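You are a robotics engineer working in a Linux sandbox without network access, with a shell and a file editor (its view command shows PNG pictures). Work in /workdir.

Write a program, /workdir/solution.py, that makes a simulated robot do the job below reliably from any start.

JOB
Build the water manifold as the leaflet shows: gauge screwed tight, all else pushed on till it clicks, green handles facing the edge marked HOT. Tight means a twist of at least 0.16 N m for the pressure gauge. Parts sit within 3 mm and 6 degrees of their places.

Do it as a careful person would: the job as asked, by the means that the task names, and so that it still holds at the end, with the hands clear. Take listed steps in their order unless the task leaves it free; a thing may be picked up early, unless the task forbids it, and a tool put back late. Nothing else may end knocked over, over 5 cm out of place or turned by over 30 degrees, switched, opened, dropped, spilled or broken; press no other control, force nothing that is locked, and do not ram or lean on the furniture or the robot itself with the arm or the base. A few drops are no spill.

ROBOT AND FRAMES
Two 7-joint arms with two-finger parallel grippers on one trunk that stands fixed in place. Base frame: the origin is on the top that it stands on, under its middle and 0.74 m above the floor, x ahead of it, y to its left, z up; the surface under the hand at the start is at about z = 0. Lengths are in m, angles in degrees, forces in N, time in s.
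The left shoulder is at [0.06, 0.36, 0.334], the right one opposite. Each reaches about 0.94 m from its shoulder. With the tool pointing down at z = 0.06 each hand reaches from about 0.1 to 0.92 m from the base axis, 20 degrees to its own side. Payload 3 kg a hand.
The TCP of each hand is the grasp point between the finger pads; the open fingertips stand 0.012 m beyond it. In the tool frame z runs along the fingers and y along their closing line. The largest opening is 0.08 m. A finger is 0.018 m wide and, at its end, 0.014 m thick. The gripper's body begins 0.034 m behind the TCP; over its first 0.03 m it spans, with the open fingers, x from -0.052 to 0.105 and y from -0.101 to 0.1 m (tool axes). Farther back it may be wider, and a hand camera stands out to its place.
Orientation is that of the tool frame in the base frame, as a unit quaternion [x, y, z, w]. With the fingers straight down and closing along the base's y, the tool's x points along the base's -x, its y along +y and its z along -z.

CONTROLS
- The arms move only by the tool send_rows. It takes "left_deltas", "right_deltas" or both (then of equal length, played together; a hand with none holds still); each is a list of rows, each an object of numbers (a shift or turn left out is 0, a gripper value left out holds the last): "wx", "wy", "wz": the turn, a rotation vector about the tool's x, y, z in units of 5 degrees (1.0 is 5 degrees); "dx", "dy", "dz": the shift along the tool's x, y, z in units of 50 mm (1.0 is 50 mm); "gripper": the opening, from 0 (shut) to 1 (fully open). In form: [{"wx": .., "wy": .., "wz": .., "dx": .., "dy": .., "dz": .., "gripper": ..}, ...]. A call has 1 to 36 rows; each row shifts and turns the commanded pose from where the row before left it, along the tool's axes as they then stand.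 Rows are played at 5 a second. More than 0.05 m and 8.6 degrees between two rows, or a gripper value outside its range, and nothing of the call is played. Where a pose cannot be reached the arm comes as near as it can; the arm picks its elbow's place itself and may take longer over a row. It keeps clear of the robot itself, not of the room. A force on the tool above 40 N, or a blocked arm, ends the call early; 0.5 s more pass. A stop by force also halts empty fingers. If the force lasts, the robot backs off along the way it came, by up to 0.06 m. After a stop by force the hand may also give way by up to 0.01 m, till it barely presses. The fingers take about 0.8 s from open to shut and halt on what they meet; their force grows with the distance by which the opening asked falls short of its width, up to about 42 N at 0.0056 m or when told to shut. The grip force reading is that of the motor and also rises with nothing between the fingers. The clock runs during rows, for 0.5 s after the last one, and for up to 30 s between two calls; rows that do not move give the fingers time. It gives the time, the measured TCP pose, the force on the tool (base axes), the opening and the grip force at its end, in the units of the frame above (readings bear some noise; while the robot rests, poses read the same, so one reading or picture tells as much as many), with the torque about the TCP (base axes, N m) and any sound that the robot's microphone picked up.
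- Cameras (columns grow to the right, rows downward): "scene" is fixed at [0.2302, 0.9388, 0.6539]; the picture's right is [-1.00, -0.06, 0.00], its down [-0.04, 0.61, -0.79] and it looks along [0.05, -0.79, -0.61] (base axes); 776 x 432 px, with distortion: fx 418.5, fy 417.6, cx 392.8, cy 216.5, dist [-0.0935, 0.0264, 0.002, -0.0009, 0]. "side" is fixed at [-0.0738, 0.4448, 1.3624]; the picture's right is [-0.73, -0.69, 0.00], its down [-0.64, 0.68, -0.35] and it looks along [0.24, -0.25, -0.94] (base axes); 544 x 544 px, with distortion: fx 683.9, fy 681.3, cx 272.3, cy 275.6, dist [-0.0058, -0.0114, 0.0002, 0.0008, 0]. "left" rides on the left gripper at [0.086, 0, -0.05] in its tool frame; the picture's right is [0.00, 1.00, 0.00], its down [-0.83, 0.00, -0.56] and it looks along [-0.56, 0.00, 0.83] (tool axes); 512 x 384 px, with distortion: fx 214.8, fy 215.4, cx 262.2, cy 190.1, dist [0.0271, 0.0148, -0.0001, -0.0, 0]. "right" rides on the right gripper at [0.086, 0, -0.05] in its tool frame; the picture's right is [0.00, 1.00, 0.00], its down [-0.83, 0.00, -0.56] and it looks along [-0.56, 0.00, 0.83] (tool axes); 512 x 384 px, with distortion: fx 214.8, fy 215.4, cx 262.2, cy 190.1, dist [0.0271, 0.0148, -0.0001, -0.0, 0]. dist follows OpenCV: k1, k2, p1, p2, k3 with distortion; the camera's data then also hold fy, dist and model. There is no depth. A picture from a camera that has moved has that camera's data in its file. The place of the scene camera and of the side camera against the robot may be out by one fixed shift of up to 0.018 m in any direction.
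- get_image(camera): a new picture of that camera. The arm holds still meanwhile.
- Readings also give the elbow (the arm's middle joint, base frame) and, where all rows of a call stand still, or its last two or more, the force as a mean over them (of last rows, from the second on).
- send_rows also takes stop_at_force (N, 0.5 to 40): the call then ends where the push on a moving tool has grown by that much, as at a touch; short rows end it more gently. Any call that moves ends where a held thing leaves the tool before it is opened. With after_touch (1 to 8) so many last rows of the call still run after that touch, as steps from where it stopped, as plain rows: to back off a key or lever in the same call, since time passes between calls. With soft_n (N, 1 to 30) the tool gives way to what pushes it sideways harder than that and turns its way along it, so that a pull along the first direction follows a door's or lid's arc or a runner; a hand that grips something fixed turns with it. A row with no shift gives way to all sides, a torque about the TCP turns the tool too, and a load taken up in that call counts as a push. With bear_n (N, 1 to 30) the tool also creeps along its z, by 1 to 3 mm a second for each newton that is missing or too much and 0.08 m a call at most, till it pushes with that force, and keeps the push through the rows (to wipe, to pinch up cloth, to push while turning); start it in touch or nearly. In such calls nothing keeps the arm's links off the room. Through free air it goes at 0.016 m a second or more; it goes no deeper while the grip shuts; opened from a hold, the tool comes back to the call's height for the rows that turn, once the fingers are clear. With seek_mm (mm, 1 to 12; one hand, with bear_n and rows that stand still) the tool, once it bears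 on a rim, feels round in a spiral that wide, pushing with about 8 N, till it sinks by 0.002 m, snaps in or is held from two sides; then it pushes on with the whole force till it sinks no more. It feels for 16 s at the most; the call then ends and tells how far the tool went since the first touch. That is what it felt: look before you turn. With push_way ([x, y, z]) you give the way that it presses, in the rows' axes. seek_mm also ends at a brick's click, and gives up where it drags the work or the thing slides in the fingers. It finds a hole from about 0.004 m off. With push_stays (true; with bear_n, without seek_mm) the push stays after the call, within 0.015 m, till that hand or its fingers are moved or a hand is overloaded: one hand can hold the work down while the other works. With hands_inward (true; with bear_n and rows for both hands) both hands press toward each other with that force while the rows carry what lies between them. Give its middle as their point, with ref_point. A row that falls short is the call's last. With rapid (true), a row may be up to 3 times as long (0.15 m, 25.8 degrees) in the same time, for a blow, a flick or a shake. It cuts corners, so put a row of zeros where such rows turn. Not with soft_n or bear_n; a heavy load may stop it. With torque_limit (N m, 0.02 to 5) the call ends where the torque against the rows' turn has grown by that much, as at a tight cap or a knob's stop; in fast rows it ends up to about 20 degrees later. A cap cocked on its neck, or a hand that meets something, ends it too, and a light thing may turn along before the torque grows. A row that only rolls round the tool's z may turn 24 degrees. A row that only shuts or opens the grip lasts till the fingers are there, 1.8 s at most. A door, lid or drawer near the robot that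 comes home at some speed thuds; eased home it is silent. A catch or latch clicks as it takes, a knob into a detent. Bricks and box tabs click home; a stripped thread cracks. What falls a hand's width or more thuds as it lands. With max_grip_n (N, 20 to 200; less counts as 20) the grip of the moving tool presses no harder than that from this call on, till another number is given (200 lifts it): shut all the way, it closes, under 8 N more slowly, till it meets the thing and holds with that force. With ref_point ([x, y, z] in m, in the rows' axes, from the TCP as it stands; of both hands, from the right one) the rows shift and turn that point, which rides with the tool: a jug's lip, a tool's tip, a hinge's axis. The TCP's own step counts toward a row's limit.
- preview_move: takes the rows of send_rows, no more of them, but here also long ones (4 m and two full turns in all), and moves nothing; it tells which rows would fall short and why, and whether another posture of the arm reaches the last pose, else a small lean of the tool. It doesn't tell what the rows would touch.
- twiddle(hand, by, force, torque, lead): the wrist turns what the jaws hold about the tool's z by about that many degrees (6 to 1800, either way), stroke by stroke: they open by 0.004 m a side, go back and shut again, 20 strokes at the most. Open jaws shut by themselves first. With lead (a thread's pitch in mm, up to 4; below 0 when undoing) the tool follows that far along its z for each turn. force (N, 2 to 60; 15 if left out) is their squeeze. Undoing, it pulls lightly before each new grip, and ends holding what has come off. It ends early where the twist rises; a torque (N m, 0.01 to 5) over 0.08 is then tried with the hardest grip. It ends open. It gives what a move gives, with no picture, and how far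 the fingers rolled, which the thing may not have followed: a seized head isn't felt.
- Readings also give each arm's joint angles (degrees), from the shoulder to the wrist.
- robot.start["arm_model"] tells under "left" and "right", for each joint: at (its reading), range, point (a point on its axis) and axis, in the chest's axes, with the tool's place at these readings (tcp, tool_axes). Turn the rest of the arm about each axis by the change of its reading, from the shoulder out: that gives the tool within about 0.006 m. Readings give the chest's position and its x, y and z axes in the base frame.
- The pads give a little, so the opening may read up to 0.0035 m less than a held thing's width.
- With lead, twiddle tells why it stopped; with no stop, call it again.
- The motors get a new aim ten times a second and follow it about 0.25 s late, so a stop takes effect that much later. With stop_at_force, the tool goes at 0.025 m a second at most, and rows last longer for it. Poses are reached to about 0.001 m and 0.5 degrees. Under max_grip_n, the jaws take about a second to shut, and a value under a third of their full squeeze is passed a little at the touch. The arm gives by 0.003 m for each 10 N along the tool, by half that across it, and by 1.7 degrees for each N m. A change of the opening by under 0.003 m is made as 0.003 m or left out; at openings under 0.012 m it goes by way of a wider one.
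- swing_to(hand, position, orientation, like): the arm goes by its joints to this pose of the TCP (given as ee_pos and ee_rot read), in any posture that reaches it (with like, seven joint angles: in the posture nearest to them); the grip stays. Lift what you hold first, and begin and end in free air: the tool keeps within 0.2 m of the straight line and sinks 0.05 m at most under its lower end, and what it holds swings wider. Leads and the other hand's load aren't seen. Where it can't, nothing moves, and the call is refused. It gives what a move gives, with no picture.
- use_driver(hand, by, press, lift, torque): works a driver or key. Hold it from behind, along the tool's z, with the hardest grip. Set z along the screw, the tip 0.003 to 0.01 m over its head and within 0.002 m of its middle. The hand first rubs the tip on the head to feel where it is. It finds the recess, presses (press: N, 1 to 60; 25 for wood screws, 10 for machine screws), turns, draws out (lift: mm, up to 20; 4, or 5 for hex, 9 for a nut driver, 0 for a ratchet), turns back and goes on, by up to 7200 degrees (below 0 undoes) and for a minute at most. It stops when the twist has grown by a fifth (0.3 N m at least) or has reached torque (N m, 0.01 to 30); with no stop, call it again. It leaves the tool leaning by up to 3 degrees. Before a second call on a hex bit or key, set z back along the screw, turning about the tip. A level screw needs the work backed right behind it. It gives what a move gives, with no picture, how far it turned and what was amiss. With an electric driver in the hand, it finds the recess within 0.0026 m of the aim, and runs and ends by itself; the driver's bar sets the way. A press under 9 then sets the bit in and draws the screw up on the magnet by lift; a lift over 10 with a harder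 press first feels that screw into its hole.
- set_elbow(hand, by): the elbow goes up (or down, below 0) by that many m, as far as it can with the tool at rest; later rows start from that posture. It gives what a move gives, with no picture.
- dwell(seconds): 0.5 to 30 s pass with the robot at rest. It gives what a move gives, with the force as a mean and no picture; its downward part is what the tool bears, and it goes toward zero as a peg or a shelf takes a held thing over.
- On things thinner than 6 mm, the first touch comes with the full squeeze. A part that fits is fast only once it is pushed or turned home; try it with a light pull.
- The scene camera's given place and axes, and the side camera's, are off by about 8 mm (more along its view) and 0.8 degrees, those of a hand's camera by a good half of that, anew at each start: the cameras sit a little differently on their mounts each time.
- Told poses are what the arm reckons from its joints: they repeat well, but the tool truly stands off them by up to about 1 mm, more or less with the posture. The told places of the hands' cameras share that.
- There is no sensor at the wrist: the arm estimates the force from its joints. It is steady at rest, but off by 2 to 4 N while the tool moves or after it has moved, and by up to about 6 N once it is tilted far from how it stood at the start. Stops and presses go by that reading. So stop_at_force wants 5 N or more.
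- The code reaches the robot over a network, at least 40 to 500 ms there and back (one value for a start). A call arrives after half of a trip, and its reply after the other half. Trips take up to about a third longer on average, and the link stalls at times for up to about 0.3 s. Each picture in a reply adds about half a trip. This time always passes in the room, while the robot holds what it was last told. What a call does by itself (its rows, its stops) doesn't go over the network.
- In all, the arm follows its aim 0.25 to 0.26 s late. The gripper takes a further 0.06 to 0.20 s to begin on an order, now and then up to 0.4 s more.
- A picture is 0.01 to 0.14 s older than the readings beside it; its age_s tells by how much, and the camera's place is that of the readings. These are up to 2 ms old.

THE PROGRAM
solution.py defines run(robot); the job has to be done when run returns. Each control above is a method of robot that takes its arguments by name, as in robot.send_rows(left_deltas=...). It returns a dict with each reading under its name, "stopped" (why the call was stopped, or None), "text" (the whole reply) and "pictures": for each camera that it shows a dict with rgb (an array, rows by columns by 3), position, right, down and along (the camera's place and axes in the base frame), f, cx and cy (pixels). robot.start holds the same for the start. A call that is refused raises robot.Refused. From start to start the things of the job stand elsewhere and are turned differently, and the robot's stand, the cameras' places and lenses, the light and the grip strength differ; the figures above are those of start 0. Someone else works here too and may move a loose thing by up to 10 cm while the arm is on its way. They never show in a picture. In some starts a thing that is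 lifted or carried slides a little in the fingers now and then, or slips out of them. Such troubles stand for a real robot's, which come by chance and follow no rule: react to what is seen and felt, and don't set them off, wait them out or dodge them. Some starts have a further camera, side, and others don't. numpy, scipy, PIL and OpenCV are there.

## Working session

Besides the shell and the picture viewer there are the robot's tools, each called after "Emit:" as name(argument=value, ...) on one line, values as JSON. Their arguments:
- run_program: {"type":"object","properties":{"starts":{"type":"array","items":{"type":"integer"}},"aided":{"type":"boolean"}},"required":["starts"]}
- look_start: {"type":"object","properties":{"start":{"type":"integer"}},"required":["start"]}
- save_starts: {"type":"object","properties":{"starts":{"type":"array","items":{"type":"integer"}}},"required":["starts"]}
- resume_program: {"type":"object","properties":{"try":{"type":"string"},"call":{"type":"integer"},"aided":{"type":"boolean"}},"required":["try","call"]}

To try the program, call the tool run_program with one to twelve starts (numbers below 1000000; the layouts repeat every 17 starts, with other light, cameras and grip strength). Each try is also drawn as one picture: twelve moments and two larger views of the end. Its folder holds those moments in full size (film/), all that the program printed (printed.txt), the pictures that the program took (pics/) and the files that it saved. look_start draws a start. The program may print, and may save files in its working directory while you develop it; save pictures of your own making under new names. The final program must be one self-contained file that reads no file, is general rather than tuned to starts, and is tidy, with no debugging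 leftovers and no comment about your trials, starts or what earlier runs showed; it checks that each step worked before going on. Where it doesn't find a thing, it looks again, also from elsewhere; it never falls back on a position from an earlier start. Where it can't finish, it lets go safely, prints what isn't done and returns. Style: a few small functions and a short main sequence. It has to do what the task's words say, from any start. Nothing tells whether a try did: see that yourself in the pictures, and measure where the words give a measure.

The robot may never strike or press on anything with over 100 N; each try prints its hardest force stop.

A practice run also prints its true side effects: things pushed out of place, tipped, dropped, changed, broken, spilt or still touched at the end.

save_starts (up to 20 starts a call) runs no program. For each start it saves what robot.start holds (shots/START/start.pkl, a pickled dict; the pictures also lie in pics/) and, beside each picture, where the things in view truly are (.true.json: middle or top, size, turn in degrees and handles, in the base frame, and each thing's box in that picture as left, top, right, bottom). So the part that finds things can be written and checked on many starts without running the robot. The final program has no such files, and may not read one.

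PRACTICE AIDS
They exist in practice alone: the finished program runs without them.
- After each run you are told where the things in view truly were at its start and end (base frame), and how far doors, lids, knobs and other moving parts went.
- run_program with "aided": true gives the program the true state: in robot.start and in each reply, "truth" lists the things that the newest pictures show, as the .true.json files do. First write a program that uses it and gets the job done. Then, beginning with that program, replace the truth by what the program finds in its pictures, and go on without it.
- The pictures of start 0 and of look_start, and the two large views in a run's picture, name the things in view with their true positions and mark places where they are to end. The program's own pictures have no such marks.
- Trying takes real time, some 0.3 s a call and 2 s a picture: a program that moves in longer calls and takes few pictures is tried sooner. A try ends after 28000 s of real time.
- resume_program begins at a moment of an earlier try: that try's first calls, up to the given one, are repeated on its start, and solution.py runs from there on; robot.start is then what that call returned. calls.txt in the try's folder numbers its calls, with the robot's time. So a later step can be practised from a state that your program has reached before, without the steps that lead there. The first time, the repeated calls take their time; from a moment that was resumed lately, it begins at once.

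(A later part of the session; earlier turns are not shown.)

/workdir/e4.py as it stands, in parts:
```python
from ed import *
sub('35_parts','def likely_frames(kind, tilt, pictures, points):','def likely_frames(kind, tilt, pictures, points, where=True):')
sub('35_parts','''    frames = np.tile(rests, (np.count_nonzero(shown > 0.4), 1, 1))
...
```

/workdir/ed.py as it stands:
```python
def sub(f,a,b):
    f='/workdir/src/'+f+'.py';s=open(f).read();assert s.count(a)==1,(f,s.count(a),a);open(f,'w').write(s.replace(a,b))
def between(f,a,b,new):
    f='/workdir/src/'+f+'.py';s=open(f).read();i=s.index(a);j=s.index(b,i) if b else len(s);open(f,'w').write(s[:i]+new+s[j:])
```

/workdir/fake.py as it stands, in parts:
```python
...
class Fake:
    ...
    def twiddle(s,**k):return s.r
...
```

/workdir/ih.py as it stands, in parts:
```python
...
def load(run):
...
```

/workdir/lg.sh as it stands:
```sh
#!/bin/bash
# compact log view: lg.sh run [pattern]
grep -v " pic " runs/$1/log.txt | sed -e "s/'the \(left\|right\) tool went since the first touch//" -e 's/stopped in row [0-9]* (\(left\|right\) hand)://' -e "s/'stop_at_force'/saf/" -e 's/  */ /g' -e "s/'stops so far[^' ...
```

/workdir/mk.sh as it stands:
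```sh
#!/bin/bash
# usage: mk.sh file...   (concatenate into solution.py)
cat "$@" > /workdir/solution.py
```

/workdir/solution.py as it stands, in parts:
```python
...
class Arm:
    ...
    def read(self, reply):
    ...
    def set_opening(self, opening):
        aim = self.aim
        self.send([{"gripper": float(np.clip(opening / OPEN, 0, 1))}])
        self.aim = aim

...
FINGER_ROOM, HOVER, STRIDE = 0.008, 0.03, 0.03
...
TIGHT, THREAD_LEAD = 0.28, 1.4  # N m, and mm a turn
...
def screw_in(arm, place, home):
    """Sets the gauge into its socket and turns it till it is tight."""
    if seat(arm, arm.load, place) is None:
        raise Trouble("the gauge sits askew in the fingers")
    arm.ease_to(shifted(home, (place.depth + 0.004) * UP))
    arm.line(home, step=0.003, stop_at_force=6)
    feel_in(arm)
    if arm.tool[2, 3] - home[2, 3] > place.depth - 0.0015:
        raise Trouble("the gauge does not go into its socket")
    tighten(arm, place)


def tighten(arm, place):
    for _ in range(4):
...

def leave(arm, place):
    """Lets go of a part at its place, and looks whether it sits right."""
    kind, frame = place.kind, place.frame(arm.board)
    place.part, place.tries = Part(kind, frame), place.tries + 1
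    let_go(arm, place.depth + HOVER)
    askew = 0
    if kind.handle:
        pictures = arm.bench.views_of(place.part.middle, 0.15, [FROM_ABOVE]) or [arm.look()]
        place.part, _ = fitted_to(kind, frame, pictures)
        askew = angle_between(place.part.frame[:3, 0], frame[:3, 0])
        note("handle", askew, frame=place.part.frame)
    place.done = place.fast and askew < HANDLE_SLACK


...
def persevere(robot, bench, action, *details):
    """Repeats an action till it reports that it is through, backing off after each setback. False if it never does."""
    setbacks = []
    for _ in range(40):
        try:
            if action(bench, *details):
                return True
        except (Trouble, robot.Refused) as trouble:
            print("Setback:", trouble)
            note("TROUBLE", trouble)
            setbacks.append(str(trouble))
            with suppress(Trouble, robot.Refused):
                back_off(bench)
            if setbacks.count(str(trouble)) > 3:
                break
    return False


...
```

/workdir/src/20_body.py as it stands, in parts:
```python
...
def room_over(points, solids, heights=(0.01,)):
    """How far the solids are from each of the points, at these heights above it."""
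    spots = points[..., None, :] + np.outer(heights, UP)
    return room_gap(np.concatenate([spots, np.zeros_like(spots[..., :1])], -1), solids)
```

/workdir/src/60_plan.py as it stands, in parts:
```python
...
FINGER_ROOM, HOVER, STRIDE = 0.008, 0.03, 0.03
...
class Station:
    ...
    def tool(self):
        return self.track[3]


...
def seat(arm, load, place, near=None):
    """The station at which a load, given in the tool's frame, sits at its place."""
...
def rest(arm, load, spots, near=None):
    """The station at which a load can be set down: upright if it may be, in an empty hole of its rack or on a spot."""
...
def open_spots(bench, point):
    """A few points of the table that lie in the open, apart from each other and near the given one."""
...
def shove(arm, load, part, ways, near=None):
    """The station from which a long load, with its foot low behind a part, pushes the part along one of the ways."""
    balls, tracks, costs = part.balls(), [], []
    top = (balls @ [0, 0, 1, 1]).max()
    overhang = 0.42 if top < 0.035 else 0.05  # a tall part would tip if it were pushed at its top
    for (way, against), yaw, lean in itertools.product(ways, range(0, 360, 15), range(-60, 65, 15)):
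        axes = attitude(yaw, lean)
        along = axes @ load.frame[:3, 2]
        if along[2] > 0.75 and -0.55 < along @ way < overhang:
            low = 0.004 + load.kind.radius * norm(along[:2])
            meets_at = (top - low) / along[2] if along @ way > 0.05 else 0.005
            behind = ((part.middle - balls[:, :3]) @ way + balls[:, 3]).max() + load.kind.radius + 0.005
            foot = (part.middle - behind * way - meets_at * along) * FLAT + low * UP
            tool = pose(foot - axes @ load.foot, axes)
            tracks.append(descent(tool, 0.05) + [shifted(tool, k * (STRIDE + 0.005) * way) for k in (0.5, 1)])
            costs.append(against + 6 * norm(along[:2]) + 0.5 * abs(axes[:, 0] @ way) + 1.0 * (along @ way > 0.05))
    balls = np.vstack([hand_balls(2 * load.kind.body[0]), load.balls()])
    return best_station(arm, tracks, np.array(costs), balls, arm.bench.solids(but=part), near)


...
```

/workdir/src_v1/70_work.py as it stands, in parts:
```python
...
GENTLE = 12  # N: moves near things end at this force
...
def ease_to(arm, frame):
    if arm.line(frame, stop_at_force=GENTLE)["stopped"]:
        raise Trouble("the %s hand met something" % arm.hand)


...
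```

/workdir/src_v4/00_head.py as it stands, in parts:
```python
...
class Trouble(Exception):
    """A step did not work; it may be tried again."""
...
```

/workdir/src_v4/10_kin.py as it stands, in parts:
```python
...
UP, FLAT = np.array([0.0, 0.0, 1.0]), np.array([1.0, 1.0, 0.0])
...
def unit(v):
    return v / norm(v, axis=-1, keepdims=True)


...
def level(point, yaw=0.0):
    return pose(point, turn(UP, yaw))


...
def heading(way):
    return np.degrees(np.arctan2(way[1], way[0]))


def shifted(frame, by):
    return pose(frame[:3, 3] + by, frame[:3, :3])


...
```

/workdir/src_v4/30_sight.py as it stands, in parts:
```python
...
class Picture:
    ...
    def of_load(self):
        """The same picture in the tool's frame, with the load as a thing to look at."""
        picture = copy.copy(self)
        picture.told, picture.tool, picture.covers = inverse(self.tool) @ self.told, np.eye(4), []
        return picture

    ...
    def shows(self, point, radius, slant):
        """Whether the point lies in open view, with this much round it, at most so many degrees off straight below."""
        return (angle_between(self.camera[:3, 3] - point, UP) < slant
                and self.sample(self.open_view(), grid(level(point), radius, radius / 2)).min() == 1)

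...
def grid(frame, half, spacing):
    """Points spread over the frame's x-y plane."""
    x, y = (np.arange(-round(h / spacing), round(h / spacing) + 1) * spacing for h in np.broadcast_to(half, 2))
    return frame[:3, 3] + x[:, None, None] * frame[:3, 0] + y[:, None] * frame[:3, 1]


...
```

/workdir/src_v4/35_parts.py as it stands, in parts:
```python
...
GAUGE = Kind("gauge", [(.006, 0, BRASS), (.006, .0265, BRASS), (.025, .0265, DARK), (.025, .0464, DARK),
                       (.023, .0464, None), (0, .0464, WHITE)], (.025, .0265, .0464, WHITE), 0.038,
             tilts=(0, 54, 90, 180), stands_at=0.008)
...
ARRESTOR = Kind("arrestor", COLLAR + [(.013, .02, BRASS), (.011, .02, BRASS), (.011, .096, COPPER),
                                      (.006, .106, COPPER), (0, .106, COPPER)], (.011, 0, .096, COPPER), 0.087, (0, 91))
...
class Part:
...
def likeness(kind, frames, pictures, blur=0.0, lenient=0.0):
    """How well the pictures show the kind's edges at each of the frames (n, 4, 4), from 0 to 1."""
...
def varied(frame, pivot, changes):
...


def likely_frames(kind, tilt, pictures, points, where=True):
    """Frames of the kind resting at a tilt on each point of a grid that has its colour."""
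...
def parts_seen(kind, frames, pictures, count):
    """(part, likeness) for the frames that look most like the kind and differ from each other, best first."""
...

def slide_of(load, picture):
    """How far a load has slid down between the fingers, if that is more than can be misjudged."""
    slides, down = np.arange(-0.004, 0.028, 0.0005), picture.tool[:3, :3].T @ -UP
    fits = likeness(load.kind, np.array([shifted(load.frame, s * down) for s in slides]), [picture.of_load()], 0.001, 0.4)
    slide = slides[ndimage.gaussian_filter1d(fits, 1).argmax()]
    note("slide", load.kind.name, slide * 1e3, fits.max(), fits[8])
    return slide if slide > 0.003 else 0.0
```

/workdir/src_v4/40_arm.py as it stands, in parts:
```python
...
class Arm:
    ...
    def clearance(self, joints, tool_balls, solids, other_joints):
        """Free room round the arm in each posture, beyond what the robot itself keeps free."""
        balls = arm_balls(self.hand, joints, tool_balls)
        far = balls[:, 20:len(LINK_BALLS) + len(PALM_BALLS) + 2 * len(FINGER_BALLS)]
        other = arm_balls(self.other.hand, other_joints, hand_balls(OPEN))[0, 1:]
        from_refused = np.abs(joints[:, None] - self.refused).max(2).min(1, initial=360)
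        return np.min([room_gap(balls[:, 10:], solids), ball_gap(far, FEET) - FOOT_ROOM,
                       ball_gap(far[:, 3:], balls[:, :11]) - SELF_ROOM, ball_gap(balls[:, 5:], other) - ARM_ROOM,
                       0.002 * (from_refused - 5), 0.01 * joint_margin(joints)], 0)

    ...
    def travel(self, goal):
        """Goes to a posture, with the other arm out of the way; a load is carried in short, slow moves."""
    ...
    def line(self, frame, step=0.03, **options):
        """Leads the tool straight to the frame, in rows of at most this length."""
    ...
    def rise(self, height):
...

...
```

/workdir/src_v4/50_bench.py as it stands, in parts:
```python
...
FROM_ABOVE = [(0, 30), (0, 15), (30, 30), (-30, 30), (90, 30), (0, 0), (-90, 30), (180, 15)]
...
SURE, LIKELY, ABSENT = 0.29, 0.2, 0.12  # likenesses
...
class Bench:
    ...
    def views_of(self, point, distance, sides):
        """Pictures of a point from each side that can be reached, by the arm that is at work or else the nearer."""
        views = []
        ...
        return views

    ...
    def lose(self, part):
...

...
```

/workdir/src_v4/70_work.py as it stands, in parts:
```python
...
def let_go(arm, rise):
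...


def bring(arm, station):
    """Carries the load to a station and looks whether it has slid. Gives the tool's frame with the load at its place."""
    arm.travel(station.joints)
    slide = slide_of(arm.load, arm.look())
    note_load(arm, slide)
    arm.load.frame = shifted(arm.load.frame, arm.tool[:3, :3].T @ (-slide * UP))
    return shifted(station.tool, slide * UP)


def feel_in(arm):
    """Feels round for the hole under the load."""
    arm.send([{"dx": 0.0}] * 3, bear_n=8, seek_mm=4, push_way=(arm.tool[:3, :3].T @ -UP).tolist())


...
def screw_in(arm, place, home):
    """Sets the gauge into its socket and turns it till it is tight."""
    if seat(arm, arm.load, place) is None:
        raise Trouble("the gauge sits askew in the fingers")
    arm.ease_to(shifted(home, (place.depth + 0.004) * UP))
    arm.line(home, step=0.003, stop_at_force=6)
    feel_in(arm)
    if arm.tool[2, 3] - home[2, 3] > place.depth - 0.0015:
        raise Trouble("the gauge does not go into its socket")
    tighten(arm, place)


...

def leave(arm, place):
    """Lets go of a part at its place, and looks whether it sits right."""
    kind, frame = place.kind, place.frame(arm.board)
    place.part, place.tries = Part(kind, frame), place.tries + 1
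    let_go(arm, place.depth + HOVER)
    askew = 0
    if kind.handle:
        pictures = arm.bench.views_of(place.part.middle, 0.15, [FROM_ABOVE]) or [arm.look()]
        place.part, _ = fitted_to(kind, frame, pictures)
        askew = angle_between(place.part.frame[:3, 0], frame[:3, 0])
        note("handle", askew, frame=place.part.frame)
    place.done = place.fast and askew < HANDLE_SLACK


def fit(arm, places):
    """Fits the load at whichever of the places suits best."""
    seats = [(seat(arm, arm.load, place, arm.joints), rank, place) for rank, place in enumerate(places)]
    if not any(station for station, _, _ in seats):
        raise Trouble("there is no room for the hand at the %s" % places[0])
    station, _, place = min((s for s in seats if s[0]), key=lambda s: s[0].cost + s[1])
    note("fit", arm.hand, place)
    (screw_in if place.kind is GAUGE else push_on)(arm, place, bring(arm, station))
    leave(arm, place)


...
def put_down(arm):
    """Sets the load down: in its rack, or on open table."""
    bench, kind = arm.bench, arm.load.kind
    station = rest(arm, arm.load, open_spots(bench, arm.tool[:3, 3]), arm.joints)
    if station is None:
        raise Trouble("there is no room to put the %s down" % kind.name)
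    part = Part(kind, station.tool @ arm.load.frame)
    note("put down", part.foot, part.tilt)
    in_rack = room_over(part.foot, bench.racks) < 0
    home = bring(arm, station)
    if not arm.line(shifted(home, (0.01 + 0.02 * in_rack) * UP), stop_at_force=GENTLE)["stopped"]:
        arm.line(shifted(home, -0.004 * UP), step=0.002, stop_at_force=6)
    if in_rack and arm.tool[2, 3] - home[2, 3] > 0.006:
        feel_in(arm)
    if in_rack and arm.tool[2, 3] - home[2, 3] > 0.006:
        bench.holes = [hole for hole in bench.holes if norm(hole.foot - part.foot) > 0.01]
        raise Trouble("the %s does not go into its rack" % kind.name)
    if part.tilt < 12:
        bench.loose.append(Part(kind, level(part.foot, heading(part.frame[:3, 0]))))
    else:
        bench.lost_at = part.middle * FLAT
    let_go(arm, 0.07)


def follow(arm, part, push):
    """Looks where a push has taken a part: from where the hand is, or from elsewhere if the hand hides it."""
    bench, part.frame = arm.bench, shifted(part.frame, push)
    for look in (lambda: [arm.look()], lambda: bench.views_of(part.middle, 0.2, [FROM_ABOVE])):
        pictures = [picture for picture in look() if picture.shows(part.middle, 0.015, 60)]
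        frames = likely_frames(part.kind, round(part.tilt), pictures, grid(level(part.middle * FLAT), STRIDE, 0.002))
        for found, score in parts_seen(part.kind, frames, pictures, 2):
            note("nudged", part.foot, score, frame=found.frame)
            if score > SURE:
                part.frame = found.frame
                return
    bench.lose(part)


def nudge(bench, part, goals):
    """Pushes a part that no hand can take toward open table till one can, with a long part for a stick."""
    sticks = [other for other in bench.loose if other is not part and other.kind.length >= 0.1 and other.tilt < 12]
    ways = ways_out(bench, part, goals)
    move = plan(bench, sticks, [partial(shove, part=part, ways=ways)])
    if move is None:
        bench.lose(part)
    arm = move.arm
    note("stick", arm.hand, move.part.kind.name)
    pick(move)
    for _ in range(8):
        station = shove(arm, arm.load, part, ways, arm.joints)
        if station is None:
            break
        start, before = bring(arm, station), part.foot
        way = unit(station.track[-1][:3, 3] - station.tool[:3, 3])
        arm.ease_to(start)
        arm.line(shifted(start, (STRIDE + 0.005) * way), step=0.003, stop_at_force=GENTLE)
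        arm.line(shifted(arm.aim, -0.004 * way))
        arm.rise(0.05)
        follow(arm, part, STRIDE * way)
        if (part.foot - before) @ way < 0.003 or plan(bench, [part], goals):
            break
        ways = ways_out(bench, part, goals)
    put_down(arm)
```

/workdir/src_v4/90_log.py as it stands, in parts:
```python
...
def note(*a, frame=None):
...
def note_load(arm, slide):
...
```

```bash
cd /workdir && python - <<'E'
from ed import *
between('35_parts','\ndef slide_of',None,'''def shift_of(load, picture):
    """A load's new frame if it has slid down or swung between the fingers by more than can be misjudged, else None."""
    down = picture.tool[:3, :3].T @ -UP
    changes = [(np.outer(np.arange(-0.004, 0.028, 0.0005), [*down, 0, 0, 0]), 0.003, 1.0)]
    if load.kind is ARRESTOR and load.tilt < 168:
        changes.append((np.outer(np.arange(-24, 24, 0.5), [0, 0, 0, 0, 1, 0]), 3, 0.97))
    found = []
    for steps, least, weight in changes:
        frames = varied(load.frame, np.eye(4), steps)
        fits = ndimage.gaussian_filter1d(likeness(load.kind, frames, [picture.of_load()], 0.001, 0.4), 1)
        best = steps[fits.argmax()]
        note("shift", load.kind.name, best[:3] @ down * 1e3, best[4], fits.max(), fits[norm(steps, axis=1).argmin()])
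        found.append((weight * fits.max(), frames[fits.argmax()] if best[:3] @ down + abs(best[4]) > least else None))
    return max(found, key=lambda pair: pair[0])[1]
''')
between('70_work','def bring','def feel_in','''def bring(arm, goal):
    """Carries the load to the goal's station, anew whenever it is seen to have shifted in the fingers."""
    for _ in range(4):
        station = goal(arm, arm.load, near=arm.joints)
        if station is None:
            raise Trouble("there is no room for the hand with the %s" % arm.load.kind.name)
        arm.travel(station.joints)
        frame = shift_of(arm.load, arm.look())
        note_load(arm, frame is not None)
        if frame is None:
            return station
        arm.load.frame = frame
    raise Trouble("the %s keeps shifting in the fingers" % arm.load.kind.name)


''')
sub('70_work','''    if seat(arm, arm.load, place) is None:
        raise Trouble("the gauge sits askew in the fingers")
''','')
between('70_work','    seats = [(seat(arm, arm.load, place, arm.joints)','    leave(arm, place)','''    seats = [seat(arm, arm.load, place, arm.joints) for place in places]
    place = places[np.argmin([rank + station.cost if station else np.inf for rank, station in enumerate(seats)])]
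    note("fit", arm.hand, place)
    (screw_in if place.kind is GAUGE else push_on)(arm, place, bring(arm, partial(seat, place=place)).tool)
''')
between('70_work','    station = rest(arm, arm.load, open_spots','    if not arm.line(shifted(home, (0.01','''    home = bring(arm, partial(rest, spots=open_spots(bench, arm.tool[:3, 3]))).tool
    part = Part(kind, home @ arm.load.frame)
    note("put down", part.foot, part.tilt)
    in_rack = room_over(part.foot, bench.racks) < 0
''')
between('70_work','    if part.tilt < 12:\n        bench.loose.append(Part(kind, level','def nudge','''    bench.lost_at = part.middle * FLAT
    let_go(arm, 0.07)
    if part.tilt < 12:
        bench.loose.append(Part(kind, level(part.foot, heading(part.frame[:3, 0]))))
        follow(arm, bench.loose[-1], 0.006)


def follow(arm, part, reach):
    """Looks for a part near where it should be: from where the hand is, or from elsewhere if the hand hides it."""
    bench, spot = arm.bench, part.middle * FLAT + part.kind.stands_at * (part.tilt < 12) * UP
    for look in (lambda: [arm.look()], lambda: bench.views_of(part.middle, 0.2, [FROM_ABOVE])):
        pictures = [picture for picture in look() if picture.shows(part.middle, 0.015, 60)]
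        frames = likely_frames(part.kind, round(part.tilt), pictures, grid(level(spot), reach, 0.002))
        for found, score in parts_seen(part.kind, frames, pictures, 2):
            note("followed", part.foot, score, frame=found.frame)
            if score > SURE:
                part.frame = found.frame
                return
    bench.lose(part)


''')
between('70_work','    for _ in range(8):\n        station = shove','        if (part.foot - before)','''    for _ in range(8):
        station, before = bring(arm, partial(shove, part=part, ways=ways)), part.foot
        way = unit(station.track[-1][:3, 3] - station.tool[:3, 3])
        arm.ease_to(station.tool)
        arm.line(station.track[-1], step=0.003, stop_at_force=GENTLE)
        arm.line(shifted(arm.aim, -0.004 * way))
        arm.rise(0.05)
        part.frame = shifted(part.frame, STRIDE * way)
        follow(arm, part, STRIDE)
''')
sub('60_plan','''            costs.append(against + 6 * norm(along[:2]) + 0.5''','''            costs.append(against + sway * norm(along[:2]) + 0.5''')
sub('60_plan','''    for (way, against), yaw, lean in''','''    sway = 4 if load.kind is ARRESTOR else 10  # a slanting load may swing, which shows only on the arrestor
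    for (way, against), yaw, lean in''')
sub('40_arm','0.002 * (from_refused - 5)','0.002 * (from_refused - 10)')
E
sed -n '/^def put_down/,$p' src/70_work.py
```

```text
def put_down(arm):
    """Sets the load down: in its rack, or on open table."""
    bench, kind = arm.bench, arm.load.kind
    home = bring(arm, partial(rest, spots=open_spots(bench, arm.tool[:3, 3]))).tool
    part = Part(kind, home @ arm.load.frame)
    note("put down", part.foot, part.tilt)
    in_rack = room_over(part.foot, bench.racks) < 0
    if not arm.line(shifted(home, (0.01 + 0.02 * in_rack) * UP), stop_at_force=GENTLE)["stopped"]:
        arm.line(shifted(home, -0.004 * UP), step=0.002, stop_at_force=6)
    if in_rack and arm.tool[2, 3] - home[2, 3] > 0.006:
        feel_in(arm)
    if in_rack and arm.tool[2, 3] - home[2, 3] > 0.006:
        bench.holes = [hole for hole in bench.holes if norm(hole.foot - part.foot) > 0.01]
        raise Trouble("the %s does not go into its rack" % kind.name)
    bench.lost_at = part.middle * FLAT
    let_go(arm, 0.07)
    if part.tilt < 12:
        bench.loose.append(Part(kind, level(part.foot, heading(part.frame[:3, 0]))))
        follow(arm, bench.loose[-1], 0.006)


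def follow(arm, part, reach):
    """Looks for a part near where it should be: from where the hand is, or from elsewhere if the hand hides it."""
    bench, spot = arm.bench, part.middle * FLAT + part.kind.stands_at * (part.tilt < 12) * UP
    for look in (lambda: [arm.look()], lambda: bench.views_of(part.middle, 0.2, [FROM_ABOVE])):
        pictures = [picture for picture in look() if picture.shows(part.middle, 0.015, 60)]
        frames = likely_frames(part.kind, round(part.tilt), pictures, grid(level(spot), reach, 0.002))
        for found, score in parts_seen(part.kind, frames, pictures, 2):
            note("followed", part.foot, score, frame=found.frame)
            if score > SURE:
                part.frame = found.frame
                return
    bench.lose(part)


def nudge(bench, part, goals):
    """Pushes a part that no hand can take toward open table till one can, with a long part for a stick."""
    sticks = [other for other in bench.loose if other is not part and other.kind.length >= 0.1 and other.tilt < 12]
    ways = ways_out(bench, part, goals)
    move = plan(bench, sticks, [partial(shove, part=part, ways=ways)])
    if move is None:
        bench.lose(part)
    arm = move.arm
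    note("stick", arm.hand, move.part.kind.name)
    pick(move)
    for _ in range(8):
        station, before = bring(arm, partial(shove, part=part, ways=ways)), part.foot
        way = unit(station.track[-1][:3, 3] - station.tool[:3, 3])
        arm.ease_to(station.tool)
        arm.line(station.track[-1], step=0.003, stop_at_force=GENTLE)
        arm.line(shifted(arm.aim, -0.004 * way))
        arm.rise(0.05)
        part.frame = shifted(part.frame, STRIDE * way)
        follow(arm, part, STRIDE)
        if (part.foot - before) @ way < 0.003 or plan(bench, [part], goals):
            break
        ways = ways_out(bench, part, goals)
    put_down(arm)
```

```bash
cd /workdir && grep -h -A1 -E "^TW" runs/021*/log.txt runs/020*/log.txt | cut -c1-420 | head -12; grep -h twid runs/0{18,19,20,21}*/log.txt | grep -oE "\[ *[0-9.]+ +-?[0-9.]+ +[0-9.]+\] F|rolled[^']*" | paste - - | head -40
```

```text
TW None ['stopped', 'text', 'time_s', 'chest position', 'chest axes', 'fingers rolled', 'strokes', 'truth', 'pictures']
59 twid l {'by': 720, 'lead': 1.4, 'torque': 0.28}  t161 [363.7  45.7 109. ] F [-0.4 -0.5 -0.5] w 0.0742 0.0 ['fingers rolled: 720.0', 'strokes: 5']
TW the twist at the wrist rose to the torque asked for ['stopped', 'text', 'time_s', 'chest position', 'chest axes', 'fingers rolled', 'strokes', 'truth', 'pictures']
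60 twid l {'by': 720, 'lead': 1.4, 'torque': 0.28}  t226 [363.3  45.4 106.1] F [-2.4 -1.4 -0.2] w 0.0739 0.1 ['fingers rolled: 683.0', 'strokes: 7', 'stopped: the twist at the wrist rose to the torque asked for']
--
TW None ['stopped', 'text', 'time_s', 'chest position', 'chest axes', 'fingers rolled', 'strokes', 'truth', 'pictures']
59 twid l {'by': 720, 'lead': 1.4, 'torque': 0.28}  t159 [363.1  45.5 108.4] F [-0.4  0.  -0.8] w 0.074 0.1 ['fingers rolled: 720.0', 'strokes: 5']
TW the twist at the wrist rose to the torque asked for ['stopped', 'text', 'time_s', 'chest position', 'chest axes', 'fingers rolled', 'strokes', 'truth', 'pictures']
60 twid l {'by': 720, 'lead': 1.4, 'torque': 0.28}  t222 [363.3  45.6 104.9] F [-0.7  2.2  0.7] w 0.0736 0.1 ['fingers rolled: 673.0', 'strokes: 6', 'stopped: the twist at the wrist rose to the torque asked for']
--
TW None ['stopped', 'text', 'time_s', 'chest position', 'chest axes', 'fingers rolled', 'strokes', 'truth', 'pictures']
63 twid l {'by': 720, 'lead': 1.4, 'torque': 0.28}  t170 [362.9  45.4 108.5] F [-0.7  0.8 -0.6] w 0.0744 0.0 ['fingers rolled: 720.0', 'strokes: 5']
[363.2  45.8 109.6] F	rolled: 720.0
[363.1  45.2 107.1] F	rolled: 674.0
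[363.6  45.6 108.2] F	rolled: 720.0
[363.3  45.5 105.6] F	rolled: 673.0
rolled: 720.0	[363.3  45.4 106.1] F
rolled: 683.0	[363.1  45.5 108.4] F
rolled: 720.0	[363.3  45.6 104.9] F
rolled: 673.0	[362.9  45.4 108.5] F
rolled: 720.0	[363.5  46.  106.7] F
rolled: 673.0	[362.6  45.  108.9] F
rolled: 720.0	[362.7  44.7 106.1] F
rolled: 683.0	grep: runs/019*/log.txt: No such file or directory
```

```bash
cd /workdir && python - <<'E'
from ed import *
between('70_work','    tighten(arm, place)\n\n\ndef tighten','def leave','''    if twist(arm, 720):
        twist(arm, -1080)
        arm.set_opening(0)
        arm.rise(HOVER)
        raise Trouble("the gauge binds early in its thread")
    tighten(arm, place)


def twist(arm, degrees):
    """Turns the gauge along its thread. Gives the reason why that ended early, or None."""
    lead = float(np.copysign(THREAD_LEAD, degrees))
    return arm.read(arm.robot.twiddle(hand=arm.hand, by=degrees, lead=lead, torque=TIGHT if degrees > 0 else 2 * TIGHT))["stopped"]


def tighten(arm, place):
    place.fast = "torque" in str(twist(arm, 1080) or twist(arm, 1080))


''')
sub('70_work','''    bench.lost_at = part.middle * FLAT
    let_go(arm, 0.07)
    if part.tilt < 12:
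        bench.loose.append(Part(kind, level(part.foot, heading(part.frame[:3, 0]))))
        follow(arm, bench.loose[-1], 0.006)
''','''    bench.lost_at = part.middle * FLAT
    let_go(arm, 0.07)
    if part.tilt < 12:  # what is laid down rolls, and is searched for
        bench.loose.append(Part(kind, level(part.foot, heading(part.frame[:3, 0]))))
        follow(arm, bench.loose[-1], 0.006)
''')
sub('80_main','except (Trouble, robot.Refused) as trouble:','except Exception as trouble:')
sub('80_main','''            note("TROUBLE", trouble)
''','''            note("TROUBLE", trouble, "" if isinstance(trouble, Trouble) else traceback.format_exc())
''')
E
./mk.sh src/[0-9]*.py && python -c "import ast;ast.parse(open('solution.py').read())"
```

```text
(no output)
```

Emit:
run_program(starts=[5,14,15,10], aided=true)

```text
start 5: the program ran to its end; ended at 1296 s after 535 calls; force stops 0; side effects: none; picture: runs/025_start5/film.png
truly, at the start (base frame, m): copper hammer arrestor middle [0.235, -0.195, 0.053], turned -98.0 degrees; green-handled valve middle [0.113, -0.026, 0.03], turned -91.0 degrees; red pipe stub middle [0.23, 0.58, 0.05], turned -90.0 degrees; brass end stop middle [0.166, 0.399, 0.015], turned -109.0 degrees; green-handled valve middle [0.152, -0.094, 0.03], turned -103.0 degrees; red pipe stub middle [0.285, 0.53, 0.05], turned -90.0 degrees; green-handled valve middle [0.272, -0.063, 0.03], turned -81.0 degrees; red pipe stub middle [0.34, 0.58, 0.05], turned -90.0 degrees; brass end stop middle [0.295, 0.461, 0.015], turned -45.0 degrees; copper hammer arrestor middle [0.3, -0.195, 0.053], turned -98.0 degrees; green-handled valve middle [0.269, -0.131, 0.03], turned -95.0 degrees; blue pipe stub middle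 [0.23, 0.53, 0.05], turned -90.0 degrees; green-handled valve middle [0.383, -0.062, 0.03], turned -102.0 degrees; blue pipe stub middle [0.285, 0.58, 0.05], turned -90.0 degrees; green-handled valve middle [0.444, -0.121, 0.03], turned -94.0 degrees; blue pipe stub middle [0.34, 0.53, 0.05], turned -90.0 degrees
truly, at the end (base frame, m): copper hammer arrestor middle [0.235, -0.195, 0.053], turned -98.0 degrees; green-handled valve middle [0.113, -0.026, 0.03], turned -91.0 degrees; red pipe stub middle [0.23, 0.58, 0.05], turned -92.0 degrees; brass end stop middle [0.197, -0.067, 0.013], turned 130.0 degrees; green-handled valve middle [0.152, -0.094, 0.03], turned -103.0 degrees; red pipe stub middle [0.285, 0.53, 0.05], turned -90.0 degrees; green-handled valve middle [0.272, -0.063, 0.03], turned -81.0 degrees; red pipe stub middle [0.34, 0.581, 0.05], turned -61.0 degrees; brass end stop middle [0.267, 0.219, 0.075], turned -105.0 degrees; copper hammer arrestor middle [0.196, 0.555, 0.029], turned -91.0 degrees; green-handled valve middle [0.269, -0.131, 0.03], turned -95.0 degrees; blue pipe stub middle [0.23, 0.53, 0.05], turned -90.0 degrees; green-handled valve middle [0.383, -0.062, 0.03], turned -102.0 degrees; blue pipe stub middle [0.285, 0.58, 0.05], turned -90.0 degrees; green-handled valve middle [0.444, -0.121, 0.03], turned -94.0 degrees; blue pipe stub middle [0.34, 0.53, 0.05], turned -90.0 degrees
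Setback: there is no room for the hand with the arrestor
Setback: the arrestor slipped out of the left hand
Setback: the robot refuses the left arm's way
Setback: the end stop slipped out of the left hand
Setback: there is no room for the hand with the red stub
Setback: the end stop is not where it was
Setback: the end stop is not where it was
Setback: the end stop is not where it was
Setback: the end stop is not where it was
Not done: end stop on hot port 6, valve on cold port 2, valve on cold port 3, valve on cold port 4, valve on hot port 2, valve on hot port 4, valve on hot port 5, arrestor on cold port 1, arrestor on hot port 1, blue stub on cold port 2, blue stub on cold port 3, blue stub on cold port 4, red stub on hot port 2, red stub on hot port 4, red stub on hot port 5

start 14: the program ran to its end; ended at 1320 s after 685 calls; force stops 0; side effects: none; picture: runs/025_start14/film.png
truly, at the start (base frame, m): copper hammer arrestor middle [0.235, -0.195, 0.053], turned -98.0 degrees; green-handled valve middle [0.126, -0.035, 0.03], turned -72.0 degrees; red pipe stub middle [0.23, 0.58, 0.05], turned -90.0 degrees; brass end stop middle [0.145, 0.455, 0.015], turned -58.0 degrees; green-handled valve middle [0.191, -0.073, 0.03], turned -99.0 degrees; red pipe stub middle [0.285, 0.53, 0.05], turned -90.0 degrees; green-handled valve middle [0.291, -0.062, 0.03], turned -83.0 degrees; red pipe stub middle [0.34, 0.58, 0.05], turned -90.0 degrees; brass end stop middle [0.265, 0.451, 0.015], turned -77.0 degrees; copper hammer arrestor middle [0.3, -0.195, 0.053], turned -98.0 degrees; green-handled valve middle [0.282, -0.125, 0.03], turned -105.0 degrees; blue pipe stub middle [0.23, 0.53, 0.05], turned -90.0 degrees; green-handled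 valve middle [0.429, -0.086, 0.03], turned -122.0 degrees; blue pipe stub middle [0.285, 0.58, 0.05], turned -90.0 degrees; green-handled valve middle [0.45, -0.028, 0.03], turned -63.0 degrees; blue pipe stub middle [0.34, 0.53, 0.05], turned -90.0 degrees
truly, at the end (base frame, m): copper hammer arrestor middle [0.267, 0.335, 0.113], turned -118.0 degrees; green-handled valve middle [0.262, 0.277, 0.09], turned -90.0 degrees; red pipe stub middle [0.267, 0.161, 0.15], turned -165.0 degrees; brass end stop middle [0.267, 0.219, 0.075], turned 86.0 degrees; green-handled valve middle [0.358, 0.219, 0.09], turned -92.0 degrees; red pipe stub middle [0.269, 0.102, 0.15], turned -120.0 degrees; green-handled valve middle [0.261, 0.161, 0.09], turned -91.0 degrees; red pipe stub middle [0.268, 0.276, 0.15], turned -120.0 degrees; brass end stop middle [0.267, 0.045, 0.075], turned 164.0 degrees; copper hammer arrestor middle [0.363, 0.335, 0.113], turned -100.0 degrees; green-handled valve middle [0.262, 0.103, 0.09], turned -90.0 degrees; blue pipe stub middle [0.364, 0.161, 0.15], turned -135.0 degrees; green-handled valve middle [0.358, 0.161, 0.09], turned -91.0 degrees; blue pipe stub middle [0.364, 0.277, 0.15], turned -134.0 degrees; green-handled valve middle [0.358, 0.277, 0.09], turned -92.0 degrees; blue pipe stub middle [0.365, 0.218, 0.15], turned -134.0 degrees
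Not done: nothing

start 15: the program ran to its end; ended at 2197 s after 1072 calls; force stops 0; side effects: none; picture: runs/025_start15/film.png
truly, at the start (base frame, m): copper hammer arrestor middle [0.235, -0.195, 0.053], turned -98.0 degrees; green-handled valve middle [0.164, 0.002, 0.03], turned -85.0 degrees; red pipe stub middle [0.23, 0.58, 0.05], turned -90.0 degrees; brass end stop middle [0.17, 0.349, 0.015], turned -100.0 degrees; green-handled valve middle [0.223, -0.103, 0.03], turned -98.0 degrees; red pipe stub middle [0.285, 0.53, 0.05], turned -90.0 degrees; green-handled valve middle [0.265, -0.049, 0.03], turned -78.0 degrees; red pipe stub middle [0.34, 0.58, 0.05], turned -90.0 degrees; brass end stop middle [0.416, 0.477, 0.015], turned -66.0 degrees; copper hammer arrestor middle [0.3, -0.195, 0.053], turned -98.0 degrees; green-handled valve middle [0.172, -0.052, 0.03], turned -79.0 degrees; blue pipe stub middle [0.23, 0.53, 0.05], turned -90.0 degrees; green-handled valve middle [0.326, -0.072, 0.03], turned -95.0 degrees; blue pipe stub middle [0.285, 0.58, 0.05], turned -90.0 degrees; green-handled valve middle [0.369, -0.122, 0.03], turned -102.0 degrees; blue pipe stub middle [0.34, 0.53, 0.05], turned -90.0 degrees
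truly, at the end (base frame, m): copper hammer arrestor middle [0.363, 0.335, 0.113], turned -124.0 degrees; green-handled valve middle [0.262, 0.277, 0.09], turned -88.0 degrees; red pipe stub middle [0.267, 0.161, 0.15], turned -165.0 degrees; brass end stop middle [0.267, 0.219, 0.075], turned 57.0 degrees; green-handled valve middle [0.357, 0.219, 0.09], turned -90.0 degrees; red pipe stub middle [0.269, 0.103, 0.15], turned -120.0 degrees; green-handled valve middle [0.261, 0.161, 0.09], turned -89.0 degrees; red pipe stub middle [0.268, 0.277, 0.15], turned -120.0 degrees; brass end stop middle [0.363, 0.103, 0.075], turned -36.0 degrees; copper hammer arrestor middle [0.267, 0.335, 0.113], turned -59.0 degrees; green-handled valve middle [0.262, 0.103, 0.09], turned -88.0 degrees; blue pipe stub middle [0.363, 0.161, 0.15], turned -135.0 degrees; green-handled valve middle [0.357, 0.161, 0.09], turned -91.0 degrees; blue pipe stub middle [0.364, 0.219, 0.15], turned -150.0 degrees; green-handled valve middle [0.358, 0.277, 0.09], turned -93.0 degrees; blue pipe stub middle [0.364, 0.277, 0.15], turned -151.0 degrees
Setback: the end stop is not where it was
Setback: the arrestor does not go into its rack
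Setback: there is no room for the hand with the arrestor
Setback: the end stop is not where it was
Setback: the end stop is not where it was
Not done: nothing

start 10: the program ran to its end; ended at 1167 s after 683 calls; force stops 1, the hardest at 40 N; side effects: none; picture: runs/025_start10/film.png
truly, at the start (base frame, m): copper hammer arrestor middle [0.235, -0.195, 0.053], turned -98.0 degrees; green-handled valve middle [0.144, 0.079, 0.03], turned -97.0 degrees; red pipe stub middle [0.23, 0.58, 0.05], turned -90.0 degrees; brass end stop middle [0.16, 0.44, 0.015], turned -115.0 degrees; green-handled valve middle [0.198, -0.117, 0.03], turned -119.0 degrees; red pipe stub middle [0.285, 0.53, 0.05], turned -90.0 degrees; green-handled valve middle [0.425, -0.09, 0.03], turned -112.0 degrees; red pipe stub middle [0.34, 0.58, 0.05], turned -90.0 degrees; brass end stop middle [0.277, 0.476, 0.015], turned -85.0 degrees; copper hammer arrestor middle [0.3, -0.195, 0.053], turned -98.0 degrees; green-handled valve middle [0.263, -0.103, 0.03], turned -126.0 degrees; blue pipe stub middle [0.23, 0.53, 0.05], turned -90.0 degrees; green-handled valve middle [0.349, -0.063, 0.03], turned -103.0 degrees; blue pipe stub middle [0.285, 0.58, 0.05], turned -90.0 degrees; green-handled valve middle [0.346, -0.127, 0.03], turned -72.0 degrees; blue pipe stub middle [0.34, 0.53, 0.05], turned -90.0 degrees
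truly, at the end (base frame, m): copper hammer arrestor middle [0.267, 0.335, 0.113], turned -113.0 degrees; green-handled valve middle [0.357, 0.161, 0.09], turned -93.0 degrees; red pipe stub middle [0.267, 0.161, 0.15], turned -165.0 degrees; brass end stop middle [0.267, 0.045, 0.075], turned 179.0 degrees; green-handled valve middle [0.261, 0.161, 0.09], turned -90.0 degrees; red pipe stub middle [0.269, 0.103, 0.15], turned -120.0 degrees; green-handled valve middle [0.357, 0.277, 0.09], turned -91.0 degrees; red pipe stub middle [0.268, 0.277, 0.15], turned -120.0 degrees; brass end stop middle [0.267, 0.219, 0.075], turned -160.0 degrees; copper hammer arrestor middle [0.363, 0.335, 0.113], turned -99.0 degrees; green-handled valve middle [0.262, 0.103, 0.09], turned -92.0 degrees; blue pipe stub middle [0.363, 0.161, 0.15], turned -135.0 degrees; green-handled valve middle [0.262, 0.277, 0.09], turned -93.0 degrees; blue pipe stub middle [0.364, 0.277, 0.15], turned -135.0 degrees; green-handled valve middle [0.357, 0.219, 0.09], turned -91.0 degrees; blue pipe stub middle [0.364, 0.219, 0.15], turned -136.0 degrees
Setback: the robot refuses the left arm's way
Not done: nothing
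```

```bash
cd /workdir; ./lg.sh 025_start5 '##' 170 | grep -vE "TREE|OFF|frames" | sed -n '8,140p'
```

```text
## shift end stop 0.0 0.0 0.321 0.321
## load end stop 
## pushed True [-0.338 -0.6 0.2 ]
## hover end stop 0.35 [0.295 0.46 0. ] | est [295.9 460.2 0. ] 90.0 true end stop [295. 461. 15.] -45.0 0
## fit left end stop on hot port 3
## shift end stop 0.5 0.0 0.466 0.446
## load end stop TRUE [0.2 0.6 0.5] tilt 0
## pushed True [-0.128 -0.471 0.3 ]
## stick left arrestor
## hover arrestor 0.433 [ 0.301 -0.194 0. ] | est [ 297.9 -195.5 0. ] 90.0 true arrestor [ 300. -195. 53.] -98.0 0
## shift arrestor -1.0 -0.0 0.322 0.317
## shift arrestor 0.0 -1.0 0.328 0.319
## load arrestor TRUE [0.9 0.8 0.1] tilt 29
## followed [0.166 0.428 0. ] 0.469 | est [162. 427.5 0. ] 90.0 true end stop [162. 428. 15.] -96.0 0
## shift arrestor 1.0 0.0 0.234 0.232
## shift arrestor 0.0 -8.0 0.334 0.234
## load arrestor SLID TRUE [ 4.4 3.2 -0.5] tilt 8
## shift arrestor -0.5 -0.0 0.29 0.286
## shift arrestor 0.0 0.0 0.276 0.276
## load arrestor TRUE [0.9 0.1 0.2] tilt 23
## followed [0.154 0.457 0. ] 0.478 | est [150.8 455.4 0. ] 90.0 true end stop [151. 456. 15.] -83.0 0
## TROUBLE there is no room for the hand with the arrestor 
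## shift arrestor -1.0 -0.0 0.434 0.427
## shift arrestor 0.0 0.5 0.416 0.415
## load arrestor TRUE [ 1.6 0.4 -0.2] tilt 0
## put down [ 0.301 -0.194 0. ] 0.081
## followed [ 0.301 -0.194 0. ] 0.422 | est [ 297.4 -195.3 0. ] 90.0 true arrestor [ 300. -195. 53.] -100.0 0
## stick left arrestor
## hover arrestor 0.452 [ 0.297 -0.195 0. ] | est [ 298.1 -195.6 0. ] 90.0 true arrestor [ 300. -195. 53.] -100.0 0
## shift arrestor 1.5 0.0 0.341 0.338
## shift arrestor 0.0 -0.5 0.331 0.331
## load arrestor TRUE [ 0.7 -0.5 -0.4] tilt 30
## followed [0.143 0.484 0. ] 0.485 | est [140.7 483.1 0. ] 90.0 true end stop [140. 483. 15.] -81.0 0
## shift arrestor -1.0 -0.0 0.383 0.37
## shift arrestor 0.0 -0.5 0.374 0.369
## load arrestor TRUE [0.1 1.3 0.5] tilt 15
## TROUBLE the arrestor slipped out of the left hand 
## rough arrestor 0.412 [0.191 0.555 0.026] 70.857
## found arrestor 0.416 mid [191.1 555.2 27. ] axis [0.94 0.05 0.33] x [ 0.34 0. -0.94]
## found arrestor 0.383 mid [192.1 555.5 28.8] axis [0.95 0.05 0.3 ] x [ 0.3 0.01 -0.95]
## found arrestor 0.228 mid [217.7 556.6 35.1] axis [-0.97 -0.05 -0.25] x [ 0.25 -0.01 -0.97]
## found arrestor 0.227 mid [218.9 556.4 34.5] axis [-0.98 -0.04 -0.21] x [ 0.21 0. -0.98]
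## odd [('arrestor', [0.196, 0.555, 0.029], -91.0, 71)]
## hover end stop 0.365 [0.12 0.504 0. ] | est [119.2 503.7 0. ] 90.0 true end stop [118. 502. 15.] -75.0 0
## fit left end stop on hot port 6
## REF left [-14.0, -55.0, 85.0, 156.0, 62.0, 42.0, 16.0] [-14.0, -63.0, 95.0, 157.0, 77.0, 49.0, 19.0]
## REF left [-14.0, -56.0, 90.0, 157.0, 68.0, 43.0, 19.0] [-14.0, -63.0, 95.0, 157.0, 77.0, 49.0, 19.0]
## REF left [-14.0, -56.0, 92.0, 157.0, 70.0, 43.0, 20.0] [-14.0, -63.0, 95.0, 157.0, 77.0, 49.0, 19.0]
## REF left [-14.0, -56.0, 92.0, 157.0, 70.0, 43.0, 20.0] [-14.0, -63.0, 95.0, 157.0, 77.0, 49.0, 19.0]
## REF left [-14.0, -56.0, 92.0, 157.0, 70.0, 43.0, 20.0] [-14.0, -59.0, 93.0, 157.0, 74.0, 46.0, 19.0]
## REF left [-14.0, -55.0, 93.0, 158.0, 71.0, 42.0, 20.0] [-14.0, -59.0, 93.0, 157.0, 74.0, 46.0, 19.0]
## REF left [-14.0, -55.0, 93.0, 158.0, 71.0, 42.0, 20.0] [-14.0, -63.0, 95.0, 157.0, 77.0, 49.0, 19.0]
## REF left [-14.0, -55.0, 93.0, 158.0, 71.0, 42.0, 20.0] [-14.0, -59.0, 94.0, 157.0, 74.0, 45.0, 20.0]
## REF left [-14.0, -54.0, 93.0, 158.0, 70.0, 41.0, 21.0] [-14.0, -59.0, 94.0, 157.0, 74.0, 45.0, 20.0]
## REF left [-14.0, -54.0, 93.0, 158.0, 70.0, 41.0, 21.0] [-14.0, -63.0, 95.0, 157.0, 77.0, 49.0, 19.0]
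## REF left [-14.0, -54.0, 93.0, 158.0, 70.0, 41.0, 21.0] [-14.0, -58.0, 94.0, 158.0, 74.0, 45.0, 20.0]
## REF left [-14.0, -54.0, 94.0, 158.0, 71.0, 41.0, 21.0] [-14.0, -58.0, 94.0, 158.0, 74.0, 45.0, 20.0]
## TROUBLE the robot refuses the left arm's way 
## shift end stop 4.5 0.0 0.485 0.132
## load end stop SLID TRUE [ 2.6 -0.5 -4.7] tilt 4
## shift end stop -0.5 -0.0 0.497 0.476
## load end stop TRUE [ 2.2 0.2 -0. ] tilt 3
## put down [ 0.205 -0.06 0. ] 0.083
## followed [ 0.205 -0.06 0. ] 0.462 | est [207. -59.5 0. ] 90.0 true end stop [208. -59. 15.] 72.0 0
## hover end stop 0.4 [ 0.207 -0.06 0. ] | est [207.5 -59.1 0. ] 90.0 true end stop [208. -59. 15.] 72.0 0
## TROUBLE the end stop slipped out of the left hand 
## rough end stop 0.406 [ 0.188 -0.073 0.013] 90.054
## found end stop 0.422 mid [188. -73.1 13.4] axis [-0.78 -0.63 -0.04] x [ 0.03 0.03 -1. ]
## found end stop 0.414 mid [187.8 -73.3 13.3] axis [-0.79 -0.61 -0.01] x [-0.01 0.03 -1. ]
## found end stop 0.352 mid [183.5 -76.8 11.2] axis [0.77 0.61 0.19] x [ 0.14 0.12 -0.98]
## found end stop 0.259 mid [183.1 -72. 16.6] axis [ 0.57 -0.8 0.17] x [ 0.1 -0.14 -0.99]
## odd [('end stop', [0.187, -0.075, 0.014], 129.0, 90), ('arrestor', [0.196, 0.555, 0.029], -91.0, 71)]
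## stick left red stub
## hover red stub 0.328 [0.34 0.579 0. ] | est [339.4 579. 0. ] 90.0 true ipe stub [340. 580. 50.] -90.0 0
## shift red stub -0.5 -0.0 0.353 0.348
## load red stub TRUE [1.4 0.5 0.1] tilt 0
## followed [ 0.206 -0.036 0.014] 0.481 | est [184.4 -45.6 11.4] 130.1 true end stop [173. -56. 13.] 132.0 90
## shift red stub -2.0 -0.0 0.387 0.319
## load red stub TRUE [-0.1 1.2 0.3] tilt 0
## followed [ 0.213 -0.053 0.011] 0.468 | est [201.9 -65.3 14.5] 128.9 true end stop [191. -75. 14.] 132.0 90
## shift red stub 0.0 0.0 0.368 0.368
## load red stub TRUE [ 0.1 0.9 -0.1] tilt 0
## followed [ 0.202 -0.035 0.015] 0.468 | est [181.5 -44.6 8.9] -47.0 true end stop [173. -55. 14.] 132.0 90
## shift red stub 0.0 0.0 0.416 0.416
## load red stub TRUE [ 1.2 -1.1 -0.4] tilt 0
## followed [ 0.211 -0.045 0.009] 0.448 | est [205.9 -58.3 7.7] -50.2 true end stop [197. -67. 13.] 130.0 90
## TROUBLE there is no room for the hand with the red stub 
## shift red stub -2.0 -0.0 0.381 0.305
## load red stub TRUE [0. 2.1 0.3] tilt 0
## put down [0.34 0.579 0. ] 0.03
## followed [0.34 0.579 0. ] 0.337 | est [340.5 580.2 0. ] 90.0 true ipe stub [340. 581. 50.] -61.0 0
## TROUBLE the end stop is not where it was 
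## rough end stop 0.433 [ 0.199 -0.065 0.013] 95.974
## found end stop 0.512 mid [199.3 -65.2 12.6] axis [-0.75 -0.66 -0.1 ] x [ 0.08 0.07 -0.99]
## found end stop 0.466 mid [199. -65.3 12.3] axis [-0.73 -0.68 -0.06] x [ 0.06 0.02 -1. ]
## found end stop 0.416 mid [194.9 -69.2 11.3] axis [0.76 0.62 0.18] x [ 0.14 0.12 -0.98]
## found end stop 0.35 mid [196.2 -65.2 6.8] axis [ 0.61 -0.75 0.27] x [ 0.15 -0.22 -0.96]
## odd [('end stop', [0.197, -0.067, 0.013], 130.0, 90), ('arrestor', [0.196, 0.555, 0.029], -91.0, 71)]
## TROUBLE the end stop is not where it was 
## rough end stop 0.439 [ 0.199 -0.065 0.013] 95.233
## found end stop 0.511 mid [199.2 -65.2 12.5] axis [-0.75 -0.66 -0.1 ] x [ 0.07 0.07 -1. ]
## found end stop 0.486 mid [198.9 -65.2 12.3] axis [-0.72 -0.69 -0.07] x [ 0.06 0.03 -1. ]
## found end stop 0.419 mid [194.8 -69.3 11.3] axis [0.76 0.62 0.18] x [ 0.14 0.12 -0.98]
## found end stop 0.351 mid [195.9 -65.7 6.5] axis [ 0.61 -0.74 0.28] x [ 0.16 -0.23 -0.96]
## odd [('end stop', [0.197, -0.067, 0.013], 130.0, 90), ('arrestor', [0.196, 0.555, 0.029], -91.0, 71)]
## TROUBLE the end stop is not where it was 
## rough end stop 0.436 [ 0.199 -0.065 0.013] 95.105
## found end stop 0.51 mid [199.1 -65.2 12.5] axis [-0.75 -0.66 -0.1 ] x [ 0.08 0.07 -0.99]
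## found end stop 0.454 mid [198.8 -65.2 11.8] axis [-0.71 -0.7 -0.06] x [ 0.06 0.02 -1. ]
## found end stop 0.422 mid [194.7 -69.2 11.2] axis [0.76 0.63 0.18] x [ 0.14 0.12 -0.98]
## found end stop 0.348 mid [195.9 -65.5 6.4] axis [ 0.6 -0.75 0.28] x [ 0.16 -0.23 -0.96]
## odd [('end stop', [0.197, -0.067, 0.013], 130.0, 90), ('arrestor', [0.196, 0.555, 0.029], -91.0, 71)]
## TROUBLE the end stop is not where it was 
```

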